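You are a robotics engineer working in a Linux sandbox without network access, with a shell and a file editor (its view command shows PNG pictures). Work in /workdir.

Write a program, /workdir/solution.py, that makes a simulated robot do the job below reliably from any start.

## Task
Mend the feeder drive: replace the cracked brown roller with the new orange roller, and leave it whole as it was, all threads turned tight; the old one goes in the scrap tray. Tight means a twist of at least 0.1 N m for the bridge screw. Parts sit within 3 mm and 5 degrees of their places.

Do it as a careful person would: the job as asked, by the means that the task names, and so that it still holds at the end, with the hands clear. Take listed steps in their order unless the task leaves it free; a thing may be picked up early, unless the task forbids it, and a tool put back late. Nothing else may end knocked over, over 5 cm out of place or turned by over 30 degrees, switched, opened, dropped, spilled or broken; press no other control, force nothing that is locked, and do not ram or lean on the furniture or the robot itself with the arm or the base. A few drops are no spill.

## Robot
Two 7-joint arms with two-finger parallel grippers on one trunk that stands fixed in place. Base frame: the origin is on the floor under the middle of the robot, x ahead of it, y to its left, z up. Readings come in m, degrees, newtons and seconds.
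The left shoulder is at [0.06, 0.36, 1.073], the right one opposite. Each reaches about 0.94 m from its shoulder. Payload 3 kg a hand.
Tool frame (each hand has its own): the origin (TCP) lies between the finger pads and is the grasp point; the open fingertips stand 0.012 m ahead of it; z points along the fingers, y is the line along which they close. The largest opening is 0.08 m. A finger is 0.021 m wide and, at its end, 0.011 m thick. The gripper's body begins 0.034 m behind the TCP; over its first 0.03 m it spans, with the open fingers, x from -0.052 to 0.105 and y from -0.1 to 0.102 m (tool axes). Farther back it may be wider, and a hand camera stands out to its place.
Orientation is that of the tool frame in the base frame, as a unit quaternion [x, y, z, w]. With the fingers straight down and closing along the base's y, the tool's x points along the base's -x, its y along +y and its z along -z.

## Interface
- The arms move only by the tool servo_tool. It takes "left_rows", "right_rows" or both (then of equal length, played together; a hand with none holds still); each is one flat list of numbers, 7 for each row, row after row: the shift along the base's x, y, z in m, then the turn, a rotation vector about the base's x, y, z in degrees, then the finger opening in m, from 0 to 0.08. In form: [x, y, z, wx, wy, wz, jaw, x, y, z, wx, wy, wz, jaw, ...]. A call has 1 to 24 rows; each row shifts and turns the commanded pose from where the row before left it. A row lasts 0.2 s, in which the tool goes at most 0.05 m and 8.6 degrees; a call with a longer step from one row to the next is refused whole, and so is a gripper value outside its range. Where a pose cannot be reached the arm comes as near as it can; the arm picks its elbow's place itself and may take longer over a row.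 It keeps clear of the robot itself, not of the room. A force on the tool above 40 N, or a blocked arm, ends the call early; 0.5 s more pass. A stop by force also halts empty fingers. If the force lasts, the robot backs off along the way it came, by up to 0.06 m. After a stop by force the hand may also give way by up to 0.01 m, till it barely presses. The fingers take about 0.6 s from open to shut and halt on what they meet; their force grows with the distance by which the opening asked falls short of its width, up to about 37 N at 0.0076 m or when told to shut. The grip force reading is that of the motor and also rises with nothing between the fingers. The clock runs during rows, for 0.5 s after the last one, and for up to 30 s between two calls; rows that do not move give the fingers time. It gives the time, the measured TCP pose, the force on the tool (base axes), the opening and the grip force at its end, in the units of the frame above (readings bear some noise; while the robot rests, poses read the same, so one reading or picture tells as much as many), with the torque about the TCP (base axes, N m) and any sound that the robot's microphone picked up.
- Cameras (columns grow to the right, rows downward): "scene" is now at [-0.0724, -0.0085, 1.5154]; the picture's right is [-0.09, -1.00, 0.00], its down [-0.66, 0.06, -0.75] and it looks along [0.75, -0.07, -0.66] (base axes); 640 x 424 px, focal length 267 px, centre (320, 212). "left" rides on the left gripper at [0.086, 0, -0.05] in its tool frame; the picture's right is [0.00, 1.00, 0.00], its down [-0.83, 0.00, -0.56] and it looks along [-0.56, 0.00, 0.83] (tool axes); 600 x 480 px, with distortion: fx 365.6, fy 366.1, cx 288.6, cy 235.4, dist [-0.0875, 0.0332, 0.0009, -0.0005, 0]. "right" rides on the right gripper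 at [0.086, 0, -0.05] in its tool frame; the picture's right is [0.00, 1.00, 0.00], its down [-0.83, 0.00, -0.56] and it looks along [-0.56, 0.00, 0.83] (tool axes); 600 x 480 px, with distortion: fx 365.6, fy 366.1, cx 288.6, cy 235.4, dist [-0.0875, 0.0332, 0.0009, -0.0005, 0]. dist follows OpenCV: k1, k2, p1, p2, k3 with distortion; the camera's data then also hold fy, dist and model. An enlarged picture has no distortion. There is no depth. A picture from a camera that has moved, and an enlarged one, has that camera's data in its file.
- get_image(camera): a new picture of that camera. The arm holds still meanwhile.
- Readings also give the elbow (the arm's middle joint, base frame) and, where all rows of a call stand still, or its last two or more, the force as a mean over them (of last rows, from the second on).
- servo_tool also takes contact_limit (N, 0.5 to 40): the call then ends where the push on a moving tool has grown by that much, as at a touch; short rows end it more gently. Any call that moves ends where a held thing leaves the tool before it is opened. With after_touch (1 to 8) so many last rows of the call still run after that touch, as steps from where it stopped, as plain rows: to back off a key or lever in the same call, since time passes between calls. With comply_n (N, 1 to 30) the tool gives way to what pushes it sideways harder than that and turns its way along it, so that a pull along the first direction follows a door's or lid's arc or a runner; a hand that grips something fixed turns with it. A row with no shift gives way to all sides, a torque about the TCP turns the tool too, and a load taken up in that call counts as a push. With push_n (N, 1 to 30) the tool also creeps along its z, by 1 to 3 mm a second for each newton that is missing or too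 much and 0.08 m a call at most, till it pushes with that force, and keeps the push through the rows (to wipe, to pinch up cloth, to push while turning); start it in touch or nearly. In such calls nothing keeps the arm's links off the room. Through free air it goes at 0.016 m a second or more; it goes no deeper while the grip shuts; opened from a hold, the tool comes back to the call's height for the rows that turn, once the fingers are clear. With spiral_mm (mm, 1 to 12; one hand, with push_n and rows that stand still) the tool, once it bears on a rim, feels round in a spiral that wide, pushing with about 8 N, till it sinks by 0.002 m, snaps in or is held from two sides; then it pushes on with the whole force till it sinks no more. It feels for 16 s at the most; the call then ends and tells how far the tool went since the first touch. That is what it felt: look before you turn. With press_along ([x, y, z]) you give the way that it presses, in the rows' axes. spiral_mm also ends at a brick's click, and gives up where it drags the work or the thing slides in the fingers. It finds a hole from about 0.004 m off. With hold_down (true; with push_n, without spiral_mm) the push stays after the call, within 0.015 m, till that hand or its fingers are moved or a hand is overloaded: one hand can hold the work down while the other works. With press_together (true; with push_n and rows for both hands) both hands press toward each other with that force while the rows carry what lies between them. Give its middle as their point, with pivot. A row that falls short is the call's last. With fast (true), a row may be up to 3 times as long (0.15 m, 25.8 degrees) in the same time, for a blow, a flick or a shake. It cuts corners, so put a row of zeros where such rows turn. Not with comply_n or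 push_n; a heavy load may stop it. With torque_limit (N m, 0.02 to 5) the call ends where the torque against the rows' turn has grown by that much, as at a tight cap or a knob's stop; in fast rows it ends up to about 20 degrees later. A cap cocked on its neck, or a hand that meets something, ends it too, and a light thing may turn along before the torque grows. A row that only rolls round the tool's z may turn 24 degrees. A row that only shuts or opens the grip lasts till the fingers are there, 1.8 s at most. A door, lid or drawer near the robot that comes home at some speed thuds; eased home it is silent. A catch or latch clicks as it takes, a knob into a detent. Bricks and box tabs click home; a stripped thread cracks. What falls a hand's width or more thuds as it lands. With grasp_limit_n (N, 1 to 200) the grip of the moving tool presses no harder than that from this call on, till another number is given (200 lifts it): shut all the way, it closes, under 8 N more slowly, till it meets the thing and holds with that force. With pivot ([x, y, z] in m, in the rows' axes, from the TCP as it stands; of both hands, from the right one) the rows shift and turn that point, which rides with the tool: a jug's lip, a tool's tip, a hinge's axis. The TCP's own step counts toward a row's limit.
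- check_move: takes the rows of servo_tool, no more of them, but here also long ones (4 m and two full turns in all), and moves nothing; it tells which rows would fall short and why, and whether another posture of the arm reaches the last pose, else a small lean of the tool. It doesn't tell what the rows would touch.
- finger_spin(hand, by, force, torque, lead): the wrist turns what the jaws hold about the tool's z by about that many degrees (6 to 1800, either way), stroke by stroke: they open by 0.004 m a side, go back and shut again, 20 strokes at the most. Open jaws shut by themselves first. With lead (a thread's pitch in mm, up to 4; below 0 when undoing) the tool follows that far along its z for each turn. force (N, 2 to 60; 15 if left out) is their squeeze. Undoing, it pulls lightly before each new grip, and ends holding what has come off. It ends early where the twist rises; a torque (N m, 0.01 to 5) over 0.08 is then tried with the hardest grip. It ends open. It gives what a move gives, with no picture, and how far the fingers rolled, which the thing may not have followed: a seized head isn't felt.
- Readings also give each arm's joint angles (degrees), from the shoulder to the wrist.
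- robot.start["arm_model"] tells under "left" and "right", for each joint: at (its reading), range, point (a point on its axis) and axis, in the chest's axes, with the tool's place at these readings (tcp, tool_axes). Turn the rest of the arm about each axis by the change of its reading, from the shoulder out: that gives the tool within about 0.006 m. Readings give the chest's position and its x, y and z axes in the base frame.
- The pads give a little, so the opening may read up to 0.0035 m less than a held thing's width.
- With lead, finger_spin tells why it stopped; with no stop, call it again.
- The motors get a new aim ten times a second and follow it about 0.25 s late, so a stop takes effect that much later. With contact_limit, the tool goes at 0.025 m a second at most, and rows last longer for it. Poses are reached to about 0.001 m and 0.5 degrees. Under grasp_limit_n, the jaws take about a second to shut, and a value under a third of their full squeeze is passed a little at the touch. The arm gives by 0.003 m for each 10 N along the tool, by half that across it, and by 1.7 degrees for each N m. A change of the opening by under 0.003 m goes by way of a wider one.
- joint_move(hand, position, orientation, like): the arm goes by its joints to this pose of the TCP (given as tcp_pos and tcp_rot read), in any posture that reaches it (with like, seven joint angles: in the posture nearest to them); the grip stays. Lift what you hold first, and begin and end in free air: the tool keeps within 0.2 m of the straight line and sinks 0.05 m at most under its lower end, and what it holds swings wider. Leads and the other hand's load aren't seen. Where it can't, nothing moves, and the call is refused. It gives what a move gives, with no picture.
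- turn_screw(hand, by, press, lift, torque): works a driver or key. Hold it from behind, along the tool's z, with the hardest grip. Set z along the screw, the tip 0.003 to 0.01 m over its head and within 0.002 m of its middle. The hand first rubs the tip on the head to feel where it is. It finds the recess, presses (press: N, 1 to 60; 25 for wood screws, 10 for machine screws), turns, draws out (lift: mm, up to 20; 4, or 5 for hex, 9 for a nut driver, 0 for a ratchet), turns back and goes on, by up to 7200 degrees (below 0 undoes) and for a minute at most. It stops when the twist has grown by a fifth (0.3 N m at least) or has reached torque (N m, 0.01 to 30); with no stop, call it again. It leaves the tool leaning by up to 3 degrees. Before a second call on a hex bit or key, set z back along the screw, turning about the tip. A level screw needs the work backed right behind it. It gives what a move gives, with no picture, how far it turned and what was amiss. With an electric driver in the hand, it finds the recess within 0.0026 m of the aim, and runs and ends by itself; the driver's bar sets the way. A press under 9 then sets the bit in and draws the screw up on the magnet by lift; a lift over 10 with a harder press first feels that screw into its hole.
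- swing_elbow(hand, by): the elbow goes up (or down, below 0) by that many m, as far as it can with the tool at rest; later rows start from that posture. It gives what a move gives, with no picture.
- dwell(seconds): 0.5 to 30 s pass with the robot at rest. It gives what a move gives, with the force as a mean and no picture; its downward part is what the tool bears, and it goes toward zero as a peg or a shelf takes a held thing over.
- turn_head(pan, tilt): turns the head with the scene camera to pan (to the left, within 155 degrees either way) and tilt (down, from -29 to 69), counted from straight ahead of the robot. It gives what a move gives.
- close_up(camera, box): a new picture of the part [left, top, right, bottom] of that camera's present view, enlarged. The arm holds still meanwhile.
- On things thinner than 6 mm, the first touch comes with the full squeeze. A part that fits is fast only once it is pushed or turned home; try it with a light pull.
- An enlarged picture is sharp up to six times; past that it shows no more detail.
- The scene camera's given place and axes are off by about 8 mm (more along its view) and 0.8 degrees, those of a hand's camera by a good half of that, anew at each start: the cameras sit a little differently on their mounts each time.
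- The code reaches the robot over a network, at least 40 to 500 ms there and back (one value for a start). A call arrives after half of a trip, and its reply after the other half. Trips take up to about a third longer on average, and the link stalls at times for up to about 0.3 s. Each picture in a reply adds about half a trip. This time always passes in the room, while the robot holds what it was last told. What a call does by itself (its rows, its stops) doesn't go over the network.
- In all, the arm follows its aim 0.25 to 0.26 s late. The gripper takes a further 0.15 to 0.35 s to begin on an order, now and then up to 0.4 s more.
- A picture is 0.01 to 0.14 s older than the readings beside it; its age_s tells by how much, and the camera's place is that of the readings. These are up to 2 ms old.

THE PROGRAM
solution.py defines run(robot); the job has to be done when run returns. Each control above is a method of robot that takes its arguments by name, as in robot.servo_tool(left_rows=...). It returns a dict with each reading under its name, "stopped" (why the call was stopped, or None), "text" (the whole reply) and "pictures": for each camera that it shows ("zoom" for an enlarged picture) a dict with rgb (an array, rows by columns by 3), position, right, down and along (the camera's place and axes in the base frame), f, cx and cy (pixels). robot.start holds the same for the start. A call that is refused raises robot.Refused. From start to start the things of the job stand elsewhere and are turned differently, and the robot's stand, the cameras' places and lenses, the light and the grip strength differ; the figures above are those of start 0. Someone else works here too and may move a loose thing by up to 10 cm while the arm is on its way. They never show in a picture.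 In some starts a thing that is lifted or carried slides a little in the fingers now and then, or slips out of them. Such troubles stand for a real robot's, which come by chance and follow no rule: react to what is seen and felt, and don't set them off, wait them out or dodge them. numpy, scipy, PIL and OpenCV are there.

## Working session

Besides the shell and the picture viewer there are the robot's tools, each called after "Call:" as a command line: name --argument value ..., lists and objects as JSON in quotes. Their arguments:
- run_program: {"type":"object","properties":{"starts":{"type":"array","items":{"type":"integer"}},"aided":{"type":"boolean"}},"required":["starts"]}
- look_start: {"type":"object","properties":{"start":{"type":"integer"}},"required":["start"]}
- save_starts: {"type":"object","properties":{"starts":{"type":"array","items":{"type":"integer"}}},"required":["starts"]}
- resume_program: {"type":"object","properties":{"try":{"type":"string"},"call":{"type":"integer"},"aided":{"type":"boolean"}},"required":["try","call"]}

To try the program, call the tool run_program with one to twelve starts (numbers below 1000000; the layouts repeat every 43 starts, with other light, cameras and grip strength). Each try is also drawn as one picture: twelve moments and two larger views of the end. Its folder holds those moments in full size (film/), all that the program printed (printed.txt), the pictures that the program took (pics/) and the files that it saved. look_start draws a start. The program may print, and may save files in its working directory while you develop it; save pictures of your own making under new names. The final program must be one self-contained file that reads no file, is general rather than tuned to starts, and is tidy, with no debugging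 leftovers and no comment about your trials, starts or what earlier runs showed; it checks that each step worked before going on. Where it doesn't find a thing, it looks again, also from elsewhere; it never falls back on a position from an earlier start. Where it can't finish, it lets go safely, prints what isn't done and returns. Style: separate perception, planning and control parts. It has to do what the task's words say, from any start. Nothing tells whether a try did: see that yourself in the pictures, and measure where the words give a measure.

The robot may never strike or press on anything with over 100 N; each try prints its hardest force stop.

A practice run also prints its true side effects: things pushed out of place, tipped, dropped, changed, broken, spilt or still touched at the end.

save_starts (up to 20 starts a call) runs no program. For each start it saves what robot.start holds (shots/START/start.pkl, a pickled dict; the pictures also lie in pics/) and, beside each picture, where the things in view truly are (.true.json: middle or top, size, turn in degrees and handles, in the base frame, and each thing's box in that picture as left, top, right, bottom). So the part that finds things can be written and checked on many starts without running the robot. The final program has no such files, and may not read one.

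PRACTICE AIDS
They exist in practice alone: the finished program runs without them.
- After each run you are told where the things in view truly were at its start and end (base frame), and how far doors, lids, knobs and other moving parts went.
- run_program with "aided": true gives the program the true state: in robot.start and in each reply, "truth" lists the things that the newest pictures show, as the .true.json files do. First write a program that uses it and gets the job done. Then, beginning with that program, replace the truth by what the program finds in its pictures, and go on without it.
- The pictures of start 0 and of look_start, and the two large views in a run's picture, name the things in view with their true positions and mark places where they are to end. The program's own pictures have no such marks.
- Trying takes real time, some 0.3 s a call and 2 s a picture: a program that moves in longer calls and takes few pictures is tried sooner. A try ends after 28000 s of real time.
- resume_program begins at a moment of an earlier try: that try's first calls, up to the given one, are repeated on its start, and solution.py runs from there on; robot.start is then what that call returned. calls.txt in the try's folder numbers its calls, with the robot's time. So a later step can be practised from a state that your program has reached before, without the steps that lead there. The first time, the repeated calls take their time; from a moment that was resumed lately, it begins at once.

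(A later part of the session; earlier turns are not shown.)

```bash
cd /workdir; cat src/4_planning.py src/5_control.py
```

```text
# ======================================================================================================================
# Planning
# ======================================================================================================================

DOWN = np.diag([-1.0, 1, -1])
SHOULDERS = {"left": np.array([0.06, 0.36, 1.073]), "right": np.array([0.06, -0.36, 1.073])}
HANDEDNESS = {"left": -1, "right": 1}
REACH = 0.76  # from the shoulder, for an upright hand with some bend left in the arm
ARM, WRIST, WRIST_OFFSET = 0.702, 0.207, 0.088  # shoulder to wrist; from there along and across the hand's axis
LEAN = 32  # how far a hand may be tipped with its fingertips on the bench
HEEL, HEEL_HEIGHT = 46, 0.06  # the roll at which an inverted bridge tips out of the fingers, and how low the hand gets then
FINGERTIPS = grid((-0.0105, 0.0105), 0, 0.012)


def upright(position, yaw):
    return pose(position, turn("z", yaw) @ DOWN)


def parked(side):
    return upright((0.45, -0.45 * HANDEDNESS[side], 1.08), 0)


def hand_yaw(side, tool):
    """The hand's turn about the vertical, counted through the range that its wrist can roll."""
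    return wrap(heading(tool[:2, 1]) - 90, heading(tool[:3, 3] - SHOULDERS[side]) + 45 * HANDEDNESS[side])


def grasp_of(part):
    """The tool's pose in the frame of a part that it holds."""
    return upright((0, 0, part.grip), 90)


def overreach(side, points):
    return norm((points - SHOULDERS[side])[..., :2], axis=-1) - REACH


def reaches(side, tool):
    shoulder = (SHOULDERS[side] - tool[:3, 3]) @ tool[:3, :3]
    return np.hypot(norm(shoulder[:2]) - WRIST_OFFSET, shoulder[2] + WRIST) < ARM


def within_reach(side, tool):
    inward = SHOULDERS[side] - tool[:3, 3]
    return next(drawn for drawn in (pose(inward * share * (1, 1, 0)) @ tool for share in np.linspace(0, 1, 200)) if reaches(side, drawn))


def tipped(tool, angle):
    return tool @ pose(rotation=turn("y", angle))


def leans(side, tool, step=3):
    """The pose, tipped ever more about the fingers' closing line, wherever that has the wrist within reach."""
    tools = [tipped(tool, angle) for angle in sorted(range(-24, 25, step), key=abs)]
    return [tool for tool in tools if reaches(side, tool)]


def leaned(side, tool):
    return next(iter(leans(side, tool)), None)


def handy(side, yaws):
    """Those of some yaws that the wrist rolls to with ease, the easiest first."""
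    yaws = wrap(np.asarray(yaws) * HANDEDNESS[side], 65)
    return [yaw * HANDEDNESS[side] for yaw in sorted(yaws, key=lambda yaw: abs(yaw - 10)) if -70 < yaw < 200]


def grasp_on(part, place, yaw, pitch):
    """The hand's pose with a part's waist between the pads, or as near to that as the fingertips can get down."""
    rotation = tipped(upright((0, 0, 0), yaw), pitch)[:3, :3]
    if part is BRIDGE:
        rotation = align(rotation[:, 1], place[:3, 0] * np.sign(place[:3, 0] @ rotation[:, 1])) @ rotation
    tool = pose(apply(place, part.waist), rotation) @ pose((0, 0, -BITE))
    if part is BRIDGE:
        tool = pose(place[:3, 2] * max(0, 0.0085 - apply(inv(place) @ tool, FINGERTIPS)[:, 2].min())) @ tool
    elif pitch:
        tool = tool @ pose((np.clip(sunk(tool, part.lowest(place)) / tool[2, 0], -0.005, 0.005), 0, 0))
    return raised(tool, sunk(tool, part.lowest(place)))


def grasp_across(place, slide, yaw):
    """The hand's pose with the fingertips across the bridge, so far from its middle, and its width there."""
    section = apply(place, (BRIDGE.pieces[0] if slide else BRIDGE).corners * (0, 1, 1) + (slide, 0, 0))
    tool = upright(section.mean(axis=0), yaw)
    tool[:3, :3] = align(tool[:3, 0], place[:3, 0] * np.sign(place[:3, 0] @ tool[:3, 0])) @ tool[:3, :3]
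    _, across, depth = apply(inv(tool), section).T
    tool = tool @ pose((0, (across.min() + across.max()) / 2, depth.min() - 0.003))
    return raised(tool, sunk(tool, BRIDGE.lowest(place))), np.ptp(across)


def overlap(part, place, tool):
    """How far the fingertips reach below the top of what they are to pinch."""
    if part is BRIDGE and is_across(part, inv(tool) @ place):
        return 0.009
    return apply(place, part.pieces[-1].corners)[:, 2].max() - apply(tool, FINGERTIPS)[:, 2].min()


def is_across(part, held):
    return part is BRIDGE and abs(held[0, 0]) > 0.7


def sunk(tool, floor):
    return max(0, floor + 0.0005 - apply(tool, FINGERTIPS)[:, 2].min())


def held_as(part, place, tool):
    """A part's pose in the tool's frame once the fingers have squared it up and centred it between them."""
    held = inv(tool) @ place
    if is_across(part, held):
        return pose(held[:3, 3], turn("x", -wrap(heading(held[1:, 1]), 0, 90)) @ held[:3, :3])
    held = held @ flat((0, 0, 0), wrap(heading(-held[1]), 0, 180 if part is FALLEN else 360))
    return pose(-apply(held, part.waist) * (0, 1, 0)) @ held


def likeness(tool, others):
    """Counts the hand poses that are like one, from 1 for the same down to 0 where the fingers or the body are elsewhere."""
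    body = [(0, 0, 0), (0, 0.05, -0.05)]
    return sum(max(0, 1 - norm(apply(tool, body) - apply(other, body)) / 0.03) for other in others)


def awkwardness(part, place, tool):
    """What speaks against a grasp, in metres of room: a leaning hand, or one that can't stand the part upright."""
    held = inv(tool) @ place
    if part is FALLEN:
        corners = apply(held, part.corners)
        into_palm = -0.031 - np.min(corners[:, 2], where=np.abs(corners[:, 0]) < 0.1, initial=-0.031)
        return 0.03 * abs(held[2, 1] - 0.4) + 0.1 * norm(apply(held, part.waist)) + 5 * into_palm
    askew = 0.02 * abs(held[1, 2]) + 0.5 * norm(apply(held, part.waist) - (0, 0, BITE))
    return askew + 6e-4 * abs(pitch_of(tool)) + 0.0013 * max(0, min(lean_of(held), 130) - LEAN - part.steady)


def setting_down(part, held):
    """The hand's pose that sets a held part down at the origin, as nearly upright as the hand can lean."""
    tool = upright((0, 0, 0), 0)
    if not is_across(part, held):
        tool = tipped(tool, np.clip(pitch_of(inv(held)), -LEAN, LEAN))
    elif is_inverted(tool @ held):
        return pose((0, 0, BENCH + HEEL_HEIGHT), DOWN @ turn("x", HEEL))
    tool = pose(-apply(tool @ held, part.waist) * (1, 1, 0) + (0, 0, BENCH - part.lowest(tool @ held))) @ tool
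    return raised(tool, sunk(tool, BENCH))


def glide(side, start, end, step):
    """Poses from one to another, each within a row's travel of the one before."""
    yaws = np.array([hand_yaw(side, tool) for tool in (start, end)])
    tilts = np.array([Rotation.from_matrix(tool[:3, :3] @ DOWN @ turn("z", -yaw)).as_rotvec(degrees=True)
                      for yaw, tool in zip(yaws, (start, end))])
    steps = np.c_[[start[:3, 3], end[:3, 3]], tilts]
    count = int(max(norm(end[:3, 3] - start[:3, 3]) / step, (np.ptp(yaws) + norm(tilts[1] - tilts[0])) / 8.2)) + 1
    return [twist(weights @ steps) @ upright((0, 0, 0), weights @ yaws)
            for weights in np.linspace((1, 0), (0, 1), count + 1)[1:]]


def tries(seated, step, rings, bias=1):
    """A hand pose that should seat a thing, then others ever farther off; with a bias, mainly along the fingers' width."""
    shifts = [step * np.array([i + j / 2, 0.87 * j, 0]) for i, j in product(range(-4, 5), repeat=2)]
    shifts.sort(key=lambda shift: norm(shift * (1, bias, 0)))
    return [pose(turn("z", heading(seated[:, 1]) - 90) @ shift) @ seated
            for shift in shifts if norm(shift * (1, bias, 0)) < (rings + 0.1) * step]


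def at_height(tool, z):
    return raised(tool, z - tool[2, 3])


def axis_upright(tip, point, yaw):
    """The tool's pose that stands a held screwdriver upright with its tip on a point."""
    rotation = turn("z", yaw) @ DOWN @ align(tip, (0, 0, 1))
    return pose(point - rotation @ tip, rotation)


# A shape is a list of discs (x, y, z, radius) that cover a body from below.

def hand_shape(jaw):
    fingers = [(0, side * (jaw / 2 + out), z, radius) for side in (1, -1)
               for out, z, radius in ((0.005, 0.012, 0.012), (0.015, -0.012, 0.015))]
    body = [(x, y, z, radius) for z in (-0.034, -0.1)
            for x, y, radius in ((0, 0, 0.052), (0, 0.065, 0.042), (0, -0.065, 0.042), (0.075, 0, 0.035))]
    palm = [(0, y, z, radius) for y in (-0.06, -0.03, 0, 0.03, 0.06) for z, radius in ((-0.023, 0.018), (-0.028, 0.028))]
    return fingers + palm + body + [(0, 0, -0.15, 0.08)]


def footprint(thing, frame=np.eye(4)):
    lows, highs = thing.top[:, :2].min(axis=0), thing.top[:, :2].max(axis=0)
    radius = min(*highs, 0.02)
    spots = grid(*(np.linspace(low + radius, high - radius, int((high - low) / radius - 0.01)) for low, high in zip(lows, highs)), 0)
    return [(*point, radius) for point in apply(frame, spots)]


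def cells_of(points):
    cells = np.rint((points[:, :2] - CELLS[0, 0, :2]) / CELL).astype(int)
    return tuple(np.clip(cells, 0, np.array(CELLS.shape[:2]) - 1).T)


class Layout:
    """Where the things stand, and the room that this leaves."""

    def __init__(self):
        self.places = {}
        self.stack = [OLD_ROLLER, SPACER, BRIDGE, *SCREWS]  # the parts that are on the drive
        self.clutter = np.zeros(CELLS.shape[:2])
        self.tried = []  # grasps that haven't got the part which is being picked up

    def everything(self, without=()):
        """The poses of the things, those on the drive included."""
        places = {thing: frame for thing, frame in self.places.items() if thing not in without}
        if DRIVE in places:
            places.update({part: places[DRIVE] @ part.seat for part in self.stack if part not in without})
        return places

    def block(self, frame, radius):
        self.clutter[cells_of(apply(flat(frame[:3, 3]), disc(radius, 0)))] = LOW

    def room(self, shape, frames, without=(), floor=BENCH, slack=0.006):
        """For each pose of a shape over a floor, the least sideways gap to anything that stands as high, but for some slack."""
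        heights, frames = self.clutter.copy(), np.array(frames)
        for thing, frame in self.everything(without).items():
            points = apply(frame, thing.top)
            np.maximum.at(heights, cells_of(points), points[:, 2] - BENCH)
        discs = np.array(shape)
        points = (frames[:, None, :3, :3] @ discs[:, :3, None])[..., 0] + frames[:, None, :3, 3]
        levels = np.round((np.maximum(floor, points[..., 2] - slack) - BENCH) / 0.002) * 0.002
        gaps = np.ones(levels.shape)
        for level in np.unique(levels[levels < heights.max()]):
            gaps[levels == level] = distance_transform_edt(heights <= level, sampling=CELL)[cells_of(points[levels == level])]
        return np.min(gaps - discs[:, 3], axis=1)

    def route(self, side, shape, start, end, floor):
        """The corners of a way to a pose. It keeps above a floor, and rises over whatever is in the way."""
        way, levels = [start] + glide(side, start, end, 0.01), floor + np.arange(0, 0.55, 0.035) ** 2
        blocked = self.room(shape, [at_height(tool, z) for z in levels for tool in way]) < 0.014
        heights = levels[blocked.reshape(len(levels), -1)[:-1].sum(axis=0)]
        heights = np.minimum(np.maximum.accumulate(heights), np.maximum.accumulate(heights[::-1])[::-1])
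        corners = [at_height(start, heights[0])]
        for i in np.flatnonzero(np.diff(heights)):
            tool = way[i] if heights[i + 1] > heights[i] else way[i + 1]
            corners += [at_height(tool, heights[i]), at_height(tool, heights[i + 1])]
        return corners + [at_height(end, heights[-1]), end]

    def above(self, side, jaw, tool):
        """A pose, raised as far as it takes to give the hand room, and drawn in as far as it takes to reach it."""
        tools = [within_reach(side, raised(tool, rise)) for rise in np.arange(0, 0.25, 0.01)]
        return tools[np.argmax(self.room(hand_shape(jaw), tools) > 0.003)]

    def roomiest(self, side, tools, jaw, without=()):
        """Of hand poses in order of liking, the first with room to spare or else the roomiest, leaned to be in reach."""
        tools = [leaning for tool in tools for leaning in leans(side, tool, 6)]
        if not tools:
            return None
        room = self.room(hand_shape(jaw), tools, without)
        return tools[np.argmax(np.minimum(room, 0.015) - 6e-4 * np.array([lean_of(tool) for tool in tools]))]

    def over(self, side, thing, height, jaw):
        """A hand pose at some height over a thing, turned any way."""
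        point = apply(self.places[thing], (0, 0, height))
        return self.roomiest(side, [upright(point, yaw) for yaw in handy(side, range(0, 360, 15))], jaw, [thing])

    def grasp(self, side, part, jaw, shunned=()):
        """A hand pose on a loose part that has room and, if it can be, one from which the part can be stood upright."""
        place = self.places[part]
        if part.oblong:
            yaws = handy(side, yaw_of(place) + np.array([90, 270]))
        else:
            yaws = handy(side, np.arange(0, 360, 15) + (0 if is_flat(place) else heading(place[:, 2])))
        tools = [grasp_on(part, place @ pose((0, slide, 0)), yaw, pitch)
                 for slide, yaw, pitch in product(part.slides, yaws, range(-LEAN, LEAN + 1, 8))]
        if part in SCREWS:
            tools += [raised(grasp_on(part, place, yaw, pitch) @ pose((x, 0, 0)), z) for yaw, pitch, x, z in
                      product(yaws, (0, -16, 16)[:1 + 2 * is_flat(place)], (0, -0.006, 0.006), (0, 0.003)[:1 + is_flat(place)])]
        tools = [tool for tool in tools if reaches(side, tool)]
        if not tools:
            return None
        costs = [awkwardness(part, place, tool) + 0.03 * likeness(tool, self.tried) + 0.06 * likeness(tool, shunned) for tool in tools]
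        floor = BENCH if part.lowest(place) < BENCH + 0.008 else part.lowest(place) + 0.004
        room = self.room(hand_shape(jaw), tools, [part], floor, 0.002)
        return tools[np.argmax(np.minimum(room, 0.015) + 4 * np.minimum(room, 0) - np.round(costs, 4))]

    def grasp_by_plate(self, side):
        """The roomiest hand pose across the loose bridge and the opening that it takes, or None."""
        place, grasps = self.places[BRIDGE], []
        for slide, yaw in product((0, 0.022, -0.022, 0.034, -0.034, 0.046, -0.046), handy(side, yaw_of(place) + np.array([0, 180]))):
            tool, width = grasp_across(place, slide, yaw)
            for leaning in leans(side, tool)[:1]:
                room = self.room(hand_shape(width + 0.012), [leaning], [BRIDGE], BRIDGE.lowest(place) + 0.004, 0.002)[0]
                cost = 0.2 * abs(slide) + 6e-4 * lean_of(leaning) + 0.03 * likeness(leaning, self.tried)
                grasps.append((min(room, 0.01) + 2 * min(room, 0) - cost, (leaning, width + 0.012)))
        return max(grasps, key=lambda grasp: grasp[0])[1] if grasps else None

    def free_spot(self, side, shape, tool, near, tips=(0,), taker="right"):
        """Shifts and turns a hand pose to where a shape has room, close to a pose and well in from the bench's edge.

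        There is room as well for the hand tipped by each of some angles. A spot that the other hand can reach too is
        chosen if that hand is to take over, and else left free.
        """
        points = CELLS[::3, ::3].reshape(-1, 3) * (1, 1, 0)
        points = points[overreach(side, points) < 0]
        yaws = handy(side, hand_yaw(side, near) + np.arange(-180, 180, 30))
        tools = np.array([flat(point, yaw) @ tool for yaw in yaws for point in points])
        points = tools[:, :3, 3]
        room = np.min([self.room(shape, tipped(tools, tip)) for tip in tips], axis=0)
        fits = (room > 0.004) & np.all([[reaches(side, tool) for tool in tipped(tools, tip)] for tip in tips], axis=0)
        inland = distance_transform_edt(self.clutter != NO_BENCH, sampling=CELL)[cells_of(points)]
        detour = norm(points[:, :2] - near[:2, 3], axis=1)
        detour += 5e-4 * np.abs(np.repeat(yaws, len(tools) // len(yaws)) - hand_yaw(side, near))
        stretch = np.maximum(0, overreach(side, points) + WRIST * abs(tool[2, 0]))
        beyond = overreach("left" if side == "right" else "right", points)
        share = 0.5 * (beyond < 0.09) if taker == side else 20 * np.maximum(0, beyond - 0.06 * (taker == "left"))
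        scores = 12 * np.minimum(room, 0.03) + 3 * np.minimum(inland, 0.15 if any(tips) else 0.1) - detour - 3 * stretch - share
        return tools[fits][np.argmax(scores[fits])] if fits.any() else None

    def work_place(self):
        """The nearest place for the drive where the right hand can reach both screws and spin round them."""
        shifts = grid(*[np.arange(-0.14, 0.141, 0.01)] * 2, 0)
        drives = np.array([pose(shift) @ self.places[DRIVE] for shift in shifts])
        screws = drives[:, None, :3, :] @ np.array([(u, 0, 0, 1) for u in POSTS])[:, :, None]
        spare = -overreach("right", screws[..., 0]).max(axis=1) + 0.015
        spin = self.room([(u, 0, BRIDGE_TOP + 0.046, 0.11) for u in POSTS], drives, [DRIVE]) + 0.002
        ways = [[pose(shift * share) @ self.places[DRIVE] for shift in shifts] for share in np.linspace(0, 1, 8)]
        slide = np.array([self.room(footprint(DRIVE), way, [DRIVE]) for way in ways])
        slide = 0.015 + np.minimum(slide - np.minimum(slide[0], 0.015), 0).min(axis=0)
        return drives[np.argmax(20 * np.minimum(np.min([spare, spin, slide], axis=0), 0.015) - norm(shifts, axis=1))]


# ======================================================================================================================
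# Control
# ======================================================================================================================

class Setback(Exception):
    """A step didn't work out. It may be tried again after a fresh look."""


class Lost(Setback):
    """A thorough search hasn't turned up a part."""


def need(value, lack):
    if value is None:
        raise Setback(lack)
    return value


class Hand:
    """One arm with its gripper and its camera."""

    def __init__(self, robot, side, layout):
        self.robot, self.side, self.layout = robot, side, layout
        self.reply = robot.start
        self.aim = self.measured
        self.jaw = min(0.08, self.gap)
        self.load, self.held = None, None  # the thing in the fingers, and its pose in the tool's frame
        self.mount = inv(self.aim) @ View(robot.start["pictures"][side]).frame
        self.register(robot.start["pictures"][side])

    # ---- Readings

    def reading(self, name):
        return np.array(self.reply[f"{self.side}_{name}"], float)

    @property
    def measured(self):
        return pose(self.reading("tcp_pos"), Rotation.from_quat(self.reading("tcp_rot")).as_matrix())

    @property
    def actual(self):
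        """Where the hand most likely is: the arm misses its aim by more than the readings are off."""
        return pose(0.2 * self.aim[:3, 3] + 0.8 * self.measured[:3, 3], self.measured[:3, :3])

    @property
    def gap(self):
        return float(self.reading("finger_gap"))

    @property
    def height(self):
        return self.aim[2, 3] - BENCH

    @property
    def yaw(self):
        return hand_yaw(self.side, self.aim)

    @property
    def roll_to_middle(self):
        """The turn about the vertical that brings the right wrist to the middle of its range."""
        return self.reading("joint angles")[6] - np.mean(self.robot.start["arm_model"][self.side]["range"][6])

    # ---- The camera

    def register(self, picture):
        """Sets the camera's place on the hand by where the finger pads show in a picture."""
        pads = fit_pads(View(picture, self.mount), np.eye(4), self.gap)
        if pads is not None:
            self.mount = inv(pads) @ self.mount

    def picture(self):
        self.aim = self.actual
        return self.robot.get_image(camera=self.side)["pictures"][self.side]

    def view_of(self, picture):
        view = View(picture, self.aim @ self.mount)
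        view.mask_fingers(self.aim, self.gap)
        return view

    def look(self):
        return self.view_of(self.picture())

    def look_closely(self, point, scale=5):
        """An enlarged view of a point, at so many pixels to the millimetre."""
        view = View(self.robot.start["pictures"][self.side], self.aim @ self.mount)
        half = view.size / 2 * np.clip(view.focal[0] / norm(point - view.frame[:3, 3]) / (1000 * scale), 1 / 6, 0.9)
        middle = np.clip(view.project(point), half, view.size - half)
        box = np.r_[middle - half, middle + half].tolist()
        return View(self.robot.close_up(camera=self.side, box=box)["pictures"]["zoom"], view.frame)

    # ---- Motion

    def play(self, rows, **options):
        """Plays rows; tells whether they ran to their end."""
        for first in range(0, len(rows), 24):
            batch = np.array(rows[first:first + 24])
            self.reply = self.robot.servo_tool(**{f"{self.side}_rows": batch.ravel().tolist()}, **options)
            for row in batch:
                self.aim = pose(self.aim[:3, 3] + row[:3], twist(row[:6])[:3, :3] @ self.aim[:3, :3])
            yielded = options.keys() & {"comply_n", "push_n"} or "out of reach" in self.reply["text"]
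            if yielded or self.reply["stopped"]:
                self.aim = self.measured
            self.check_load()
            if self.reply["stopped"]:
                return False
        return True

    def row(self, shift=(0, 0, 0), rotation=(0, 0, 0)):
        return np.r_[shift, rotation, self.jaw]

    def rows_between(self, start, end, step):
        poses = [start] + glide(self.side, start, end, step)
        return [self.row(after[:3, 3] - before[:3, 3],
                         Rotation.from_matrix(after[:3, :3] @ before[:3, :3].T).as_rotvec(degrees=True))
                for before, after in zip(poses, poses[1:])]

    def rows_to_roll(self, angle, rise=0, step=24):
        count = int(abs(angle) / step) + 1
        return [self.row((0, 0, rise / count), (0, 0, angle / count))] * count

    def arrive(self, rows, target):
        if not self.play(rows):
            raise Setback(f"the {self.side} hand was stopped on its way")
        if 0.002 < norm(self.aim[:3, 3] - target[:3, 3]) < 0.03:
            self.play(self.rows_between(self.aim, target, 0.01) + [self.row()])
        if norm(self.measured[:3, 3] - target[:3, 3]) > 0.01:
            raise Setback(f"the {self.side} hand can't get where it should")

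    def move(self, target, step=0.02, rest=1):
        self.arrive(self.rows_between(self.aim, target, step) + [self.row()] * rest, target)

    def settle(self, target):
        """Takes up what the arm has missed a pose by."""
        self.aim = self.actual
        self.move(target, rest=0)

    def trim(self, target):
        self.move(target, 0.01)
        self.settle(target)

    def travel(self, target, jaw=None):
        """Goes to a pose in free air, over whatever is in the way."""
        if abs(self.reading("joint angles")[2]) > 60 and self.load is not DRIVER:
            self.unwind()
        jaw = self.jaw if jaw is None else jaw
        shape = hand_shape(max(jaw, self.gap))
        if self.load is not None:
            shape += [(*self.held[:3, 3], 0.01)] if self.load is DRIVER else footprint(self.load, self.held)
        heights = self.aim[2, 3], target[2, 3]
        floor = min(heights) if self.load else min(max(heights), BENCH + 0.2)
        corners, rows = [self.aim] + self.layout.route(self.side, shape, self.aim, target, floor), []
        for start, end in zip(corners, corners[1:]):
            rows += self.rows_between(start, end, 0.02 if self.load else 0.03)
            self.jaw = jaw
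        self.arrive(rows + [self.row()] * 2, target)

    def feel(self, target, force, step=0.004, **options):
        """Goes gently toward a pose; tells whether it met something on the way."""
        return not self.play(self.rows_between(self.aim, target, step), contact_limit=force, **options)

    def descend(self, target, thing, slack=0):
        """Brings the open fingers down round a thing. With some slack, they may stop that much short."""
        self.feel(target, 5)
        short = self.aim[2, 3] - target[2, 3]
        if short > max(slack, 0.0035):
            raise Setback(f"something is in the way of the {thing.name}")
        if short > 0.0035:
            self.move(raised(self.aim, 0.0005), rest=0)

    def roll(self, angle, rise=0):
        self.arrive(self.rows_to_roll(angle, rise), raised(self.aim, rise))

    def park(self):
        if norm(self.aim - parked(self.side)) > 0.05:
            self.travel(parked(self.side))

    def unwind(self):
        """Brings an elbow that has strayed to one side back over the shoulder, with the hand well above the bench."""
        self.play(self.rows_between(self.aim, at_height(self.aim, BENCH + 0.38), 0.02))
        if self.height > 0.33:
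            tool = parked(self.side)
            self.reply = self.robot.joint_move(
                hand=self.side, position=tool[:3, 3].tolist(), orientation=Rotation.from_matrix(tool[:3, :3]).as_quat().tolist(),
                like=list(self.robot.start[f"{self.side}_joint angles"]))
            self.aim = self.measured
            self.check_load()

    # ---- The fingers

    def grip(self, jaw):
        self.jaw = jaw
        self.play([self.row()] * 2)

    def pinch(self, thing, width):
        self.grip(0)
        self.check_grip(thing, width)

    def check_grip(self, thing, width):
        if not width[0] < self.gap < width[1]:
            raise Setback(f"the fingers missed the {thing}")

    def lift(self, thing, held, height):
        """Takes up what has been pinched, unless it holds fast."""
        if self.feel(raised(self.aim, height), 7):
            raise Setback(f"the {thing.name} doesn't lift")
        self.load, self.held = thing, held

    def release(self, jaw):
        self.load = None
        self.grip(jaw)

    def let_go(self):
        """Lowers whatever is still in the fingers till it rests on something, and opens them."""
        if self.load is not None:
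            self.load, lifted = None, self.aim
            self.feel(at_height(self.aim, BENCH), 5)
            self.grip(self.gap + 0.015)
            self.move(lifted)

    def check_load(self):
        if self.load is not None and self.gap < 0.002:
            lost, self.load = self.load, None
            raise Setback(f"the {lost.name} slipped out of the fingers")
```

```bash
cd /workdir; sed -n 1,340p src/6_job.py
```

```text
# ======================================================================================================================
# The job
# ======================================================================================================================

class Job:
    """The steps. Each starts from what is known to be done, so that it can be tried again after a setback."""

    def __init__(self, robot):
        self.robot = robot
        self.layout = Layout()
        self.places, self.stack = self.layout.places, self.layout.stack
        self.left, self.right = (Hand(robot, side, self.layout) for side in ("left", "right"))
        self.head_error = np.zeros(3)
        self.head_view = None
        self.home = None  # where the drive stood before it was pulled near
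        self.turned = dict.fromkeys(SCREWS, 6 * STROKE)  # how far each screw is known to be run in
        self.tight = set()
        self.holster = None  # the hand's pose when it took the screwdriver
        self.doubted = []  # places where a lost part was looked for
        self.misses = []  # places where the fingers shut on nothing
        self.witness = None  # the view in which the part being looked for last showed

    def steps(self):
        return [("look over the bench", self.look_over_bench),
                ("bring the drive within reach", self.pull_drive_near),
                ("take out the first screw", lambda: self.take_off(SCREWS[0])),
                ("take out the second screw", lambda: self.take_off(SCREWS[1])),
                ("take off the bridge", lambda: self.take_off(BRIDGE)),
                ("take off the spacer", lambda: self.take_off(SPACER)),
                ("take off the cracked roller", lambda: self.take_off(OLD_ROLLER)),
                ("put the cracked roller in the scrap tray", self.scrap_old_roller),
                ("put on the new roller", lambda: self.put_on(NEW_ROLLER)),
                ("put on the spacer", lambda: self.put_on(SPACER)),
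                ("put on the bridge", lambda: self.put_on(BRIDGE)),
                ("put in the first screw", lambda: self.put_in(SCREWS[0])),
                ("put in the second screw", lambda: self.put_in(SCREWS[1])),
                ("tighten the screws", self.tighten_screws),
                ("put the screwdriver back", self.return_driver),
                ("put the drive back in its place", lambda: self.slide_drive(self.home))]

    def run(self):
        undone = []
        for name, step in self.steps():
            if undone or not self.attempt(name, step):
                undone.append(name)
        self.leave()
        print("Not done: " + "; ".join(undone) if undone else "The feeder drive is mended.")

    def attempt(self, name, step):
        setbacks = []
        while len(setbacks) < 7 and setbacks.count(Lost) < 2:
            try:
                if setbacks:
                    self.recover()
                step()
                return True
            except (Setback, self.robot.Refused) as setback:
                print(f"Trying to {name}: {setback}")
                setbacks.append(type(setback))
        return False

    def recover(self):
        for hand in (self.left, self.right):
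            self.withdraw(hand)

    def withdraw(self, hand):
        """Takes a hand up and away from the work, and lays down a part that it holds."""
        hand.aim = hand.measured
        if hand.load is None:
            hand.grip(hand.jaw or min(0.08, max(hand.gap + 0.01, 0.019)))
        if hand.height < 0.3:
            hand.play(hand.rows_between(hand.aim, raised(hand.aim, 0.09 if hand.load is DRIVER else 0.05), 0.01))
        if isinstance(hand.load, Part):
            self.lay_down(hand)

    def leave(self):
        """Ends with the hands empty and clear of the work."""
        self.attempt("take the hands away", self.recover)
        if self.right.load is DRIVER:
            self.attempt("put the screwdriver back", self.return_driver)
        for hand in (self.left, self.right):
            try:
                hand.let_go()
                hand.park()
            except (Setback, self.robot.Refused) as setback:
                print(f"While leaving: {setback}")

    # ---- Finding things

    @property
    def drive(self):
        return self.places[DRIVE]

    def overviews(self):
        """Views of the bench: from the head, then from the hands held high."""
        self.left.park()
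        self.right.park()
        if self.head_view is None:
            self.robot.turn_head(pan=-4, tilt=44)
            self.head_view = View(self.robot.get_image(camera="scene")["pictures"]["scene"])
        corners = self.head_view.project(grid((0.55, 1.05), (-0.55, 0.42), BENCH))
        box = np.clip([corners.min(axis=0) - 10, corners.max(axis=0) + 10], 0, self.head_view.size)
        view = View(self.robot.close_up(camera="scene", box=box.ravel().tolist())["pictures"]["zoom"])
        view.frame[:3, 3] -= self.head_error
        yield view
        for hand, y in ((self.right, -0.35), (self.right, -0.05), (self.left, 0.25)):
            self.other(hand).park()
            hand.travel(upright((0.55, y, 1.12), 0))
            view = hand.look()
            hand.park()
            yield view

    def survey(self, things):
        missing = list(things)
        for count, view in enumerate(self.overviews()):
            for thing in list(missing):
                found = spot(view, thing)
                if found is not None:
                    self.places[thing] = found
                    missing.remove(thing)
            if count == 0 and self.places:
                self.layout.clutter = clutter(view, self.places)
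            if not missing:
                return
        raise Setback("can't see the " + " or the ".join(thing.name for thing in missing))

    def look_over_bench(self):
        self.survey([DRIVE, TRAY, DRIVER, NEW_ROLLER])
        seen = self.drive
        self.calibrate()
        error = (seen - self.drive)[:3, 3] * (1, 1, 0)
        if norm(error) < 0.045:
            self.head_error += error
        self.survey([TRAY, DRIVER, NEW_ROLLER])

    def calibrate(self):
        """Sets the right camera's tilt on the hand by the drive, which stands level, and its place by the pads."""
        hand, ups = self.right, []
        hand.travel(self.drive @ upright((0, -0.05, 0.25), 90), 0.06)
        self.places[DRIVE] = need(spot(hand.look(), DRIVE, around(self.drive, 0.13)), "the drive isn't where it was")
        for yaw in (75, 105):
            tools = [self.drive @ upright((0, -0.042, z), yaw) for z in (0.145, 0.17, 0.2)]
            hand.travel(need(self.layout.roomiest("right", tools, hand.jaw), "the drive is out of reach"))
            picture = hand.picture()
            view = hand.view_of(picture)
            in_camera = inv(view.frame) @ need(find_drive(view, self.drive, True, 1.2), "the drive isn't where it was")
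            ups.append((in_camera[:3, 2], hand.aim[2, :3]))
            up_in_camera, up_in_tool = np.mean(ups, axis=0)
            hand.mount[:3, :3] = align(hand.mount[:3, :3] @ up_in_camera, up_in_tool) @ hand.mount[:3, :3]
            hand.register(picture)
            self.places[DRIVE] = levelled(hand.aim @ hand.mount @ in_camera)

    def notice(self, view):
        """Notes where the waiting new roller lies, if it happens to be in view."""
        if NEW_ROLLER in self.places:
            seen = spot(view, NEW_ROLLER, around(self.places[NEW_ROLLER], 0.12))
            if seen is not None and confirm(view, NEW_ROLLER, seen) is not None:
                self.places[NEW_ROLLER] = seen

    def sight_drive(self, tool, jaw=None):
        """Takes the right hand to a pose given in the drive's frame, and from there measures where the drive is."""
        for _ in range(3):
            before = self.drive
            self.right.travel(need(leaned("right", before @ tool), "the drive is out of reach"), jaw)
            view = self.right.look()
            self.notice(view)
            self.places[DRIVE] = levelled(need(find_drive(view, before, BRIDGE in self.stack), "lost sight of the drive"))
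            if norm((self.drive - before)[:3, 3]) < 0.01 and abs(yaw_of(inv(before) @ self.drive)) < 4:
                return view
        raise Setback("the drive doesn't stay put")

    # ---- Sliding the drive by the bridge's knob

    def pull_drive_near(self):
        self.home = self.drive if self.home is None else self.home
        self.slide_drive(self.layout.work_place())

    def slide_drive(self, goal):
        hand, knob = self.right, BRIDGE.seat @ grasp_of(BRIDGE)
        for _ in range(6):
            if norm((goal - self.drive)[:2, 3]) < 0.008:
                return
            self.sight_drive(raised(knob, 0.05), BRIDGE.jaw)
            shift = pose((goal - self.drive)[:3, 3] * (1, 1, 0))
            ends = [need(leaned("right", tool), "the drive is out of reach")
                    for tool in (self.drive @ knob, shift @ self.drive @ knob)]
            tool = pose(ends[0][:3, 3], max(ends, key=lean_of)[:3, :3])
            hand.move(raised(tool, 0.025))
            hand.descend(tool, BRIDGE)
            hand.pinch("knob", BRIDGE.width)
            hand.move(raised(hand.aim, 0.003), rest=0)
            hand.feel(shift @ hand.aim, 25)
            hand.move(raised(hand.aim, -0.003), rest=0)
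            self.places[DRIVE] = pose(hand.aim[:3, 3] - tool[:3, 3]) @ self.drive
            hand.grip(BRIDGE.jaw)
            self.sight_drive(raised(knob, 0.05))
        raise Setback("the drive won't slide")

    # ---- Turning the screws with the fingers

    def straddle(self, screw, roll):
        """Puts the open fingers round a screw's head, just over the bridge, the wrist rolled so far from its middle."""
        hand = self.right
        self.sight_drive(upright((0, 0, 0.115), 90), screw.jaw)
        hand.move(upright(apply(self.drive @ screw.seat, (0, 0, 0.038)), hand.yaw))
        hand.roll(hand.roll_to_middle + roll)
        hand.trim(raised(hand.aim, -0.01))
        touched = hand.feel(raised(hand.aim, -0.017), 3, 0.0015)
        if not touched or hand.aim[2, 3] - self.drive[2, 3] > BRIDGE_TOP + 0.016:
            raise Setback("the fingers don't get round the screw")
        hand.move(raised(hand.aim, 0.0009), rest=0)

    def screw_holds(self, lift):
        """Pulls lightly at the screw in the fingers."""
        hand, start = self.right, self.right.aim
        holds = hand.feel(raised(start, lift), 3, 0.001)
        hand.move(start, rest=0)
        return holds

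    def swing_back(self, screw, start):
        """Lets go of a screw and takes the fingers back to where a stroke starts, clear of the bridge."""
        hand = self.right
        hand.grip(screw.jaw)
        hand.arrive([hand.row((0, 0, 0.003))] + hand.rows_to_roll(hand_yaw("right", start) - hand.yaw) +
                    [hand.row((start - raised(hand.aim, 0.003))[:3, 3]), hand.row()], start)
        hand.settle(start)

    def leave_screw(self, screw):
        hand = self.right
        hand.grip(screw.jaw)
        hand.move(raised(hand.aim, 0.03), rest=0)
        hand.roll(hand_yaw("right", self.drive @ grasp_of(screw)) - hand.yaw)

    def undo(self, screw):
        hand = self.right
        self.straddle(screw, -STROKE / 2)
        start = hand.aim
        for strokes in range(1, 11):
            hand.pinch(screw.name, screw.width)
            hand.roll(STROKE, LEAD)
            self.turned[screw] = max(0, self.turned[screw] - STROKE)
            if not self.turned[screw] and not self.screw_holds(0.002):
                return self.leave_screw(screw)
            self.swing_back(screw, raised(start, LEAD * min(strokes, 2)))
        raise Setback("it doesn't come out")

    def run_in(self, screw):
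        hand = self.right
        self.straddle(screw, STROKE / 2)
        start = raised(hand.aim, LEAD / 2)
        for _ in range(14):
            self.swing_back(screw, raised(start, LEAD * np.clip((THREAD - self.turned[screw]) / STROKE, 0, 2)))
            hand.pinch(screw.name, screw.width)
            hand.play(hand.rows_to_roll(-STROKE, -LEAD), torque_limit=0.11)
            stroke = hand_yaw("right", start) - hand.yaw
            self.turned[screw] += stroke
            if self.turned[screw] > THREAD + 700 or (self.turned[screw] > THREAD and stroke < 100):
                break
        holds = self.screw_holds(0.004)
        self.leave_screw(screw)
        if not holds:
            self.turned[screw] = 0
            raise Setback("it doesn't take its thread")

    def put_in(self, screw):
        self.put_on(screw)
        self.run_in(screw)

    # ---- Moving the parts

    def leads(self, hand, part, last):
        """Places where a loose part may be: where it was last, then whatever looks like it from all sides and from afar."""
        if part in self.places:
            yield last
        for span, yaw in product((0.075, 0.15), (0, 90, -60, 170)):
            tool = upright((*last[:2, 3], BENCH + 0.12 + span), yaw * HANDEDNESS[hand.side]) @ pose((0.03, 0, 0))
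            hand.travel(self.layout.above(hand.side, 0.08, tool), 0.08)
            if part in SCREWS:
                yield from self.screws_near(hand, part, np.r_[last[:2, 3], BENCH + 0.025], span)
            elif part is BRIDGE:
                yield from self.bridges_near(hand.look(), last)
            else:
                yield from self.likenesses(hand.look(), part, around(last, 0.16))
        if part not in SCREWS:
            for view in self.overviews():
                yield from self.likenesses(view, part, around(last, 0.3))

    def unlike_others(self, view, part):
        """A view in which the things that might be taken for a part are masked."""
        others = {thing: place for thing, place in self.layout.everything([part]).items() if thing not in (DRIVE, BRIDGE, TRAY)}
        if part in SCREWS:
            others = {thing: place for thing, place in others.items() if thing in SCREWS or thing not in self.stack}
        else:
            others[BLOCK] = self.drive
        view.clear[cv2.dilate(silhouettes(view, others), np.ones((9, 9), np.uint8)) > 0] = 0
        return view

    def likenesses(self, view, part, area):
        places, self.witness = [], self.unlike_others(view, part)
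        for _ in range(2):
            found = spot(view, part, area, self.doubted)
            if found is not None and all(norm(found - place) > 0.01 for place in places):
                self.doubted.append(found[:2, 3])
                places.append(found)
        return places

    def bridges_near(self, view, last):
        """Poses of the bridge: where its knob shows, and where its holes do, as they do when it lies on its back."""
        knobs = [apply(place, (0, 0, 0.75 * BRIDGE.height)) for place in self.likenesses(view, BRIDGE, around(last, 0.16))]
        for point in hole_rows(view, np.r_[last[:2, 3], BENCH + 0.03], 0.2)[:2] + knobs:
            place = locate(view, BRIDGE, point, self.drive)
            if place is not None:
                self.witness = view
                yield place

    def screws_near(self, hand, screw, middle, span):
        view = self.unlike_others(hand.look_closely(middle, 0.18 / span), screw)
        places = [locate(hand.look_closely(point), screw, point, self.drive) for point in lookalikes(view, screw, middle, span)[:6]]
        return [place for place in places if place is not None]

    def measure(self, view, part):
        """A loose part's pose in a view from over it, or None."""
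        place = self.places[part]
        found = confirm(view, part, place)
        if found is not None:
            return found
        self.unlike_others(view, part)
        expected, level = colour_spot(part, place), 0.75 * part.height
        if part in SCREWS:
            points = lookalikes(view, part, apply(place, part.waist), 0)
        elif part is BRIDGE and is_inverted(place):
            points = hole_rows(view, expected, 0.04)
        else:
            found = spot(view, part, around(pose(view.meet(view.project(expected), BENCH + level)), 0.035 if part is BRIDGE else 0.05))
            points = [] if found is None else [apply(found, (0, 0, level))]
        return locate(view, part, points[0] if points else expected, self.drive, self.witness)

    def close_in(self, hand, part, jaw):
        """Looks at a part from where it would be gripped, or else from another side. Tells whether two looks agreed."""
        blind = []
```

```bash
cd /workdir; sed -n 341,646p src/6_job.py; sed -n 268,306p src/3_perception.py
```

```text
        for _ in range(5):
            tool = self.layout.grasp(hand.side, part, jaw, blind)
            if tool is None or len(blind) > 1:
                break
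            hand.travel(self.layout.above(hand.side, jaw, raised(tool, 0.15 if part is FALLEN else 0.05)), jaw)
            before = self.places[part]
            view = hand.look_closely(apply(before, part.waist)) if part in SCREWS else hand.look()
            found = self.measure(view, part)
            if found is None:
                blind.append(tool)
                continue
            self.places[part], self.witness = found, view
            if agree(part, found, before):
                return True
        return False

    def find(self, hand, part, jaw):
        """Looks for a loose part, and leaves the open hand over it. Tells whether it is found."""
        last, self.witness = self.places.get(part, flat((*hand.aim[:2, 3], BENCH))), None
        for self.places[part] in self.leads(hand, part, last):
            if self.close_in(hand, part, jaw):
                if sum(norm(apply(self.places[part], part.waist) - miss) < 0.008 for miss in self.misses) < 2:
                    return True
        self.places[part] = last
        return False

    def other(self, hand):
        return self.left if hand is self.right else self.right

    def grab(self, hand, part):
        """Finds a loose part and lifts it. Tells whether it is found."""
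        jaw = part.jaw + 0.01
        self.other(hand).park()
        if not self.find(hand, part, jaw):
            return False
        place, far = self.places[part], f"the {part.name} is out of reach"
        by_plate = part is BRIDGE and (is_inverted(place) or len(self.layout.tried) % 4 > 1)
        tool, jaw = need(self.layout.grasp_by_plate(hand.side), far) if by_plate else (need(self.layout.grasp(hand.side, part, jaw), far), jaw)
        self.layout.tried.append(tool)
        hand.travel(self.layout.above(hand.side, jaw, raised(tool, 0.025)), jaw)
        hand.descend(tool, part, min(0.011, overlap(part, place, tool) - 0.003))
        hand.grip(0)
        if hand.gap < 0.002:
            self.misses.append(apply(place, part.waist))
        hand.check_grip(part.name, part.width if is_flat(place) and not by_plate else (0.002, jaw))
        hand.lift(part, held_as(part, place, hand.actual), 0.012)
        del self.places[part]
        self.doubted, self.misses, self.layout.tried = [], [], []
        return True

    def pick_up(self, hand, part):
        """Picks up a loose part. If it isn't within the hand's reach, the other hand brings it there."""
        if self.grab(hand, part):
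            return
        self.doubted = []
        if self.grab(self.other(hand), part):
            self.lay_down(self.other(hand))
            if self.grab(hand, part):
                return
        raise Lost(f"can't find the {part.name}")

    def pick_up_upright(self, hand, part):
        """Picks up a part, after standing it up if it has toppled."""
        for _ in range(6):
            self.pick_up(hand, part)
            if lean_of(hand.held) < 4 and not is_across(part, hand.held):
                return
            self.lay_down(hand)
        raise Setback(f"the {part.name} won't stand up")

    def lay_down(self, hand):
        """Stands the held part on a free spot, where the hand that needs it next can take it.

        One that will topple is put where the hand can lean the other way to take it again.
        """
        part, tool = hand.load, setting_down(hand.load, hand.held)
        if is_across(part, hand.held):
            return self.lay_bridge_open(hand, tool)
        taker = "left" if part is OLD_ROLLER and (hand is self.left or lean_of(hand.held) < 4) else "right"
        shape = hand_shape(part.jaw + 0.01) + footprint(part, hand.held)
        tips = -pitch_of(tool) * np.arange(3 if lean_of(hand.held) > LEAN + part.steady else 2)
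        tool = need(self.layout.free_spot(hand.side, shape, tool, hand.aim, set(tips), taker), "no room on the bench")
        hand.travel(raised(tool, 0.024))
        hand.feel(raised(tool, -0.006), 5)
        if hand.aim[2, 3] - tool[2, 3] > 0.006:
            self.layout.block(tool, 0.03)
            raise Setback(f"something is in the way of the {part.name}")
        hand.release(part.jaw)
        self.places[part] = flat((*apply(tool @ hand.held, part.waist)[:2], BENCH), yaw_of(tool @ hand.held))
        hand.move(raised(hand.aim, 0.04), rest=0)

    def lay_bridge_open(self, hand, tool):
        """Lays the bridge, held by its plate, where its knob is easy to get at. If it is on its back, tips it out there."""
        beside = [(*apply(inv(tool), (0, y, BENCH)), 0.035) for y in (-0.04, 0.04)]
        shape = hand_shape(0.04) + footprint(BRIDGE, hand.held) + beside
        tool = need(self.layout.free_spot(hand.side, shape, tool, hand.aim), "no room on the bench")
        hand.travel(raised(tool, 0.03))
        hand.feel(raised(tool, -0.004), 3)
        place = hand.actual @ hand.held
        hand.release(hand.gap + 0.012)
        self.places[BRIDGE] = flat((*place[:2, 3], BENCH), yaw_of(place))
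        hand.move(raised(hand.aim, 0.05), 0.01, rest=0)

    def unseat(self, part):
        """Draws a pinched part off its pin or out of its hole."""
        hand = self.right
        hand.lift(part, held_as(part, self.drive @ part.seat, hand.actual), 0.004)
        if part in self.stack:
            self.stack.remove(part)
        hand.feel(raised(hand.aim, part.mouth - part.seat[2, 3] + 0.004), 10)

    def feel_for(self, part):
        """A small part may have dropped back on its seat, where it hardly shows: feels for it, and lays it on the bench."""
        hand, lost_at, grasp = self.right, self.right.aim, raised(self.drive @ part.seat @ grasp_of(part), 0.001)
        if part in self.stack or part in self.places or part not in (SPACER, *SCREWS):
            return
        hand.travel(raised(grasp, 0.05), SPACER.jaw)
        hand.feel(grasp, 5)
        if hand.aim[2, 3] - grasp[2, 3] < 0.003:
            hand.grip(0)
        if part.width[0] < hand.gap < part.width[1]:
            if part is SPACER or not self.screw_holds(0.004):
                self.unseat(part)
                return self.lay_down(hand)
            self.stack.append(part)
        hand.grip(SPACER.jaw)
        hand.move(raised(hand.aim, 0.04), rest=0)
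        hand.travel(lost_at)

    def take_off(self, part):
        hand, grasp = self.right, part.seat @ grasp_of(part)
        self.feel_for(part)
        if part in self.stack:
            if part in SCREWS:
                self.undo(part)
            self.sight_drive(at_height(grasp, 0.115 if BRIDGE in self.stack else 0.09), part.jaw)
            hand.move(raised(self.drive @ grasp, 0.03), rest=0)
            hand.descend(self.drive @ grasp, part)
            hand.pinch(part.name, part.width)
            self.unseat(part)
        else:
            self.pick_up_upright(hand, part)
        self.lay_down(hand)

    def put_on(self, part):
        hand = self.right
        self.feel_for(part)
        if part in self.stack:
            return
        self.pick_up_upright(hand, part)
        over_pin, hover = part.mouth - part.seat[2, 3], 0.022 if part is BRIDGE else 0.012
        view = self.sight_drive(raised(part.seat, over_pin + hover) @ inv(hand.held))
        hand.held = need(fit_held(view, part, hand.aim, hand.held), f"the {part.name} has shifted in the fingers")
        if lean_of(hand.held) > 8:
            raise Setback(f"the {part.name} has tipped in the fingers")
        for seated in tries(self.drive @ part.seat @ inv(hand.held), 0.0019, 3, 1.6):
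            hand.trim(raised(seated, over_pin + 0.003))
            hand.feel(raised(seated, -0.004), 7, 0.003, comply_n=2)
            if hand.aim[2, 3] - seated[2, 3] < min(0.003, over_pin / 2):
                hand.release(part.jaw)
                self.stack.append(part)
                return hand.move(raised(hand.aim, 0.04), 0.01, rest=0)
            hand.feel(at_height(hand.aim, seated[2, 3] + over_pin + 0.003), 10, comply_n=2)
        raise Setback(f"the {part.name} doesn't go on its pin")

    def scrap_old_roller(self):
        hand = self.left
        self.pick_up(hand, OLD_ROLLER)
        for height in (0.12, 0.05):
            tool = need(self.layout.over("left", TRAY, height, OLD_ROLLER.jaw), "the tray is out of reach")
            hand.travel(tool)
            if height > 0.1:
                self.places[TRAY] = need(spot(hand.look(), TRAY, around(self.places[TRAY], 0.13)), "the tray isn't where it was")
        hand.feel(at_height(tool, BENCH + OLD_ROLLER.grip), 4)
        hand.release(OLD_ROLLER.jaw)
        hand.travel(raised(tool, 0.05))
        scrapped = holds_roller(hand.look(), self.places[TRAY])
        hand.park()
        if not scrapped:
            self.places[OLD_ROLLER] = self.places[TRAY]
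            raise Setback("the cracked roller isn't in the tray")

    # ---- The screwdriver

    def sight_driver(self):
        """Measures where the screwdriver stands in its holder, after standing it there if it has fallen."""
        hand = self.right
        for _ in range(4):
            before = self.places[DRIVER] = self.places.pop(HOLDER, self.places.get(DRIVER))
            tool = need(self.layout.over("right", DRIVER, DRIVER_GRIP, 0.06), "the screwdriver is out of reach")
            hand.travel(raised(tool, 0.06), 0.06)
            found = find_cap(hand.look(), before)
            if found is None:
                self.places[HOLDER] = self.places.pop(DRIVER)
                self.retrieve_driver()
            else:
                self.places[DRIVER] = found
                if norm((found - before)[:3, 3]) < 0.01:
                    return pose(apply(found, (0, 0, DRIVER_GRIP)), tool[:3, :3])
        raise Setback("the screwdriver doesn't stand in its holder")

    def take_driver(self):
        """Draws the screwdriver from its holder; returns its tip in the tool's frame."""
        hand, tool = self.right, self.sight_driver()
        hand.move(raised(tool, 0.045), rest=0)
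        hand.descend(tool, DRIVER)
        hand.pinch(DRIVER.name, (0.025, 0.036))
        self.holster = hand.actual
        self.places[HOLDER] = self.places.pop(DRIVER)
        hand.load, hand.held = DRIVER, pose((0, 0, DRIVER_GRIP - 0.003))
        hand.feel(raised(hand.aim, 0.09), 15, comply_n=3)
        tip = self.measure_tip()
        self.places[HOLDER] = flat((*apply(self.holster, tip * (DRIVER_GRIP - HOLDER_TOP) / tip[2])[:2], BENCH))
        return tip

    def measure_tip(self):
        """Finds the tip in the tool's frame: its direction from the camera, its depth by a touch on the bare bench."""
        hand = self.right
        length = hand.held[2, 3]
        bare = [(x, 0, length, 0.012) for x in (0, -0.02, -0.04)] + hand_shape(0.03)
        tool = need(self.layout.free_spot("right", bare, upright((0, 0, BENCH + length), 0), hand.aim), "no room on the bench")
        hand.travel(raised(tool, 0.015))
        guess = apply(hand.aim, hand.held[:3, 3])
        view = hand.look_closely(guess)
        ray = hand.aim[:3, :3].T @ view.ray(need(tip_pixel(view, guess), "can't see the screwdriver's tip"))
        if not hand.feel(raised(tool, -0.008), 3, 0.002):
            raise Setback("the screwdriver's tip doesn't reach the bench")
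        camera = hand.mount[:3, 3]
        hand.held = pose(camera + ray * (hand.height - camera[2]) / ray[2])
        hand.move(raised(hand.aim, 0.02), rest=0)
        return hand.held[:3, 3]

    def tighten_screws(self):
        for screw in SCREWS:
            for _ in range(5):
                if screw not in self.tight:
                    self.tighten(screw)
            if screw not in self.tight:
                raise Setback("a screw doesn't get tight")

    def tighten(self, screw):
        """One stroke: the tip drops into the recess as it turns, and goes on in small steps till the twist is there."""
        hand, u, pressing = self.right, screw.seat[0, 3], {"push_n": 10, "hold_down": True}
        tip = self.measure_tip() if hand.load is DRIVER else self.take_driver()
        self.sight_drive(axis_upright(tip, (u, 0, 0.075), 110))
        hand.move(axis_upright(tip, apply(self.drive, (u, 0, HEAD_TOP + 0.008)), 130))
        hand.trim(raised(hand.aim, -0.005))
        hand.play([hand.row()] * 6, **pressing)
        hand.play(hand.rows_to_roll(-110, step=8), torque_limit=0.2, **pressing)
        for _ in range(10):
            hand.play(hand.rows_to_roll(-6) + [hand.row()] * 3, **pressing)
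            if hand.reading("moment")[2] > TWIST:
                self.tight.add(screw)
                break
        hand.play(hand.rows_to_roll(3) + [hand.row()] * 2, **pressing)
        if hand.feel(raised(hand.aim, 0.015), 16, 0.005):
            raise Setback("the screwdriver sticks in the screw")

    def holster_driver(self, bottom):
        """Lowers the held screwdriver into its holder, toward a pose of the hand. Tells whether it went in."""
        hand = self.right
        for tool in tries(bottom, 0.004, 3):
            hand.move(at_height(tool, hand.aim[2, 3]))
            over = hand.aim
            hand.feel(tool, 7, comply_n=2)
            if hand.aim[2, 3] - tool[2, 3] < 0.02:
                hand.release(0.06)
                self.places[DRIVER] = self.places.pop(HOLDER)
                hand.move(hand.aim @ pose((0, 0, -0.06)), rest=0)
                return True
            hand.feel(at_height(hand.aim, over[2, 3]), 15, comply_n=3)
        return False

    def retrieve_driver(self):
        """Takes the fallen screwdriver across its handle, and tips the hand to stand it in its holder."""
        hand, hole = self.right, self.places[HOLDER][:3, 3]
        self.pick_up(hand, FALLEN)
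        for _ in range(3):
            if hand.gap < 0.02 or apply(hand.held, FALLEN_TIP)[2] < 0 or not is_flat(hand.aim @ hand.held):
                self.lay_down(hand)
                self.pick_up(hand, FALLEN)
        tip = apply(hand.held, FALLEN_TIP)
        yaw = heading(hole - SHOULDERS["right"]) - 50 + 180 * (tip[0] < 0)  # aslant to the arm, as the wrist needs
        bottom = axis_upright(tip, hole + (0, 0, 0.02), yaw)
        aloft = within_reach("right", upright((*bottom[:2, 3], BENCH + 0.32), yaw))
        hand.travel(aloft)
        hand.move(raised(bottom, HOLDER_TOP))
        stands = self.holster_driver(bottom)
        hand.move(raised(hand.aim, 0.06))
        hand.move(aloft)
        if not stands:
            raise Setback("the screwdriver doesn't go into its holder")

    def return_driver(self):
        hand = self.right
        if hand.load is DRIVER:
            tip = self.measure_tip()
            bottom = axis_upright(tip, self.places[HOLDER][:3, 3] - (0, 0, 0.002), hand_yaw("right", self.holster))
            hand.travel(raised(bottom, HOLDER_TOP + 0.02))
            if not self.holster_driver(bottom):
                raise Setback("the screwdriver doesn't go into its holder")
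        self.sight_driver()


def run(robot):
    Job(robot).run()
    offset = offsets[peak] + 0.5 * np.clip(0.5 * (before - after) / np.minimum(before - 2 * top + after, -1e-6), -1, 1)
    return pixels + normals * offset[:, None], normals, (top > 3) & (peak > 4) & (peak < len(offsets) - 5)


def fit(view, guess, edges, freedom):
    """Fits edges to a picture. Returns the pose and the share of the edges that lie on a step in the picture.

    freedom is how far the guess may be off, along and about its own three axes.
    """
    edges = edges[view.sees(apply(guess, edges[:, :3]))]
    if len(edges) < 20:
        return guess, 0
    freedom = np.array(freedom)
    change = best_shift(view, guess, edges, freedom)[0]
    for reach in (8, 5, 3, 2, 2):
        pixels, normals, found = trace(view, guess @ twist(change * freedom), edges, reach)
        scale = max(0.25, reach / 6 - 0.2)

        def distances(values):
            offsets = view.project(apply(guess @ twist(values * freedom), edges[:, :3])) - pixels
            return np.sum(offsets * normals, axis=1)[found]

        apart, step = distances(change), np.zeros(6)
        slopes = np.column_stack([distances(change + unit / 100) - apart for unit in np.eye(6)]) * 100
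        for _ in range(12):
            weighted = slopes.T / (scale ** 2 + (apart + slopes @ step) ** 2)
            step = -np.linalg.solve(weighted @ slopes + np.eye(6), weighted @ apart + change)
        change = change + step
    return guess @ twist(change * freedom), np.sum(np.abs(distances(change)) < 0.8) / len(edges)


def best_fit(view, guesses, edges, freedom, least):
    """The best fit from several guesses, or None if too small a share of its edges is met."""
    best = None
    for guess in guesses:
        found, share = fit(view, guess, edges, freedom)
        if share > least:
            best, least = found, share
        if share > 0.75:
```

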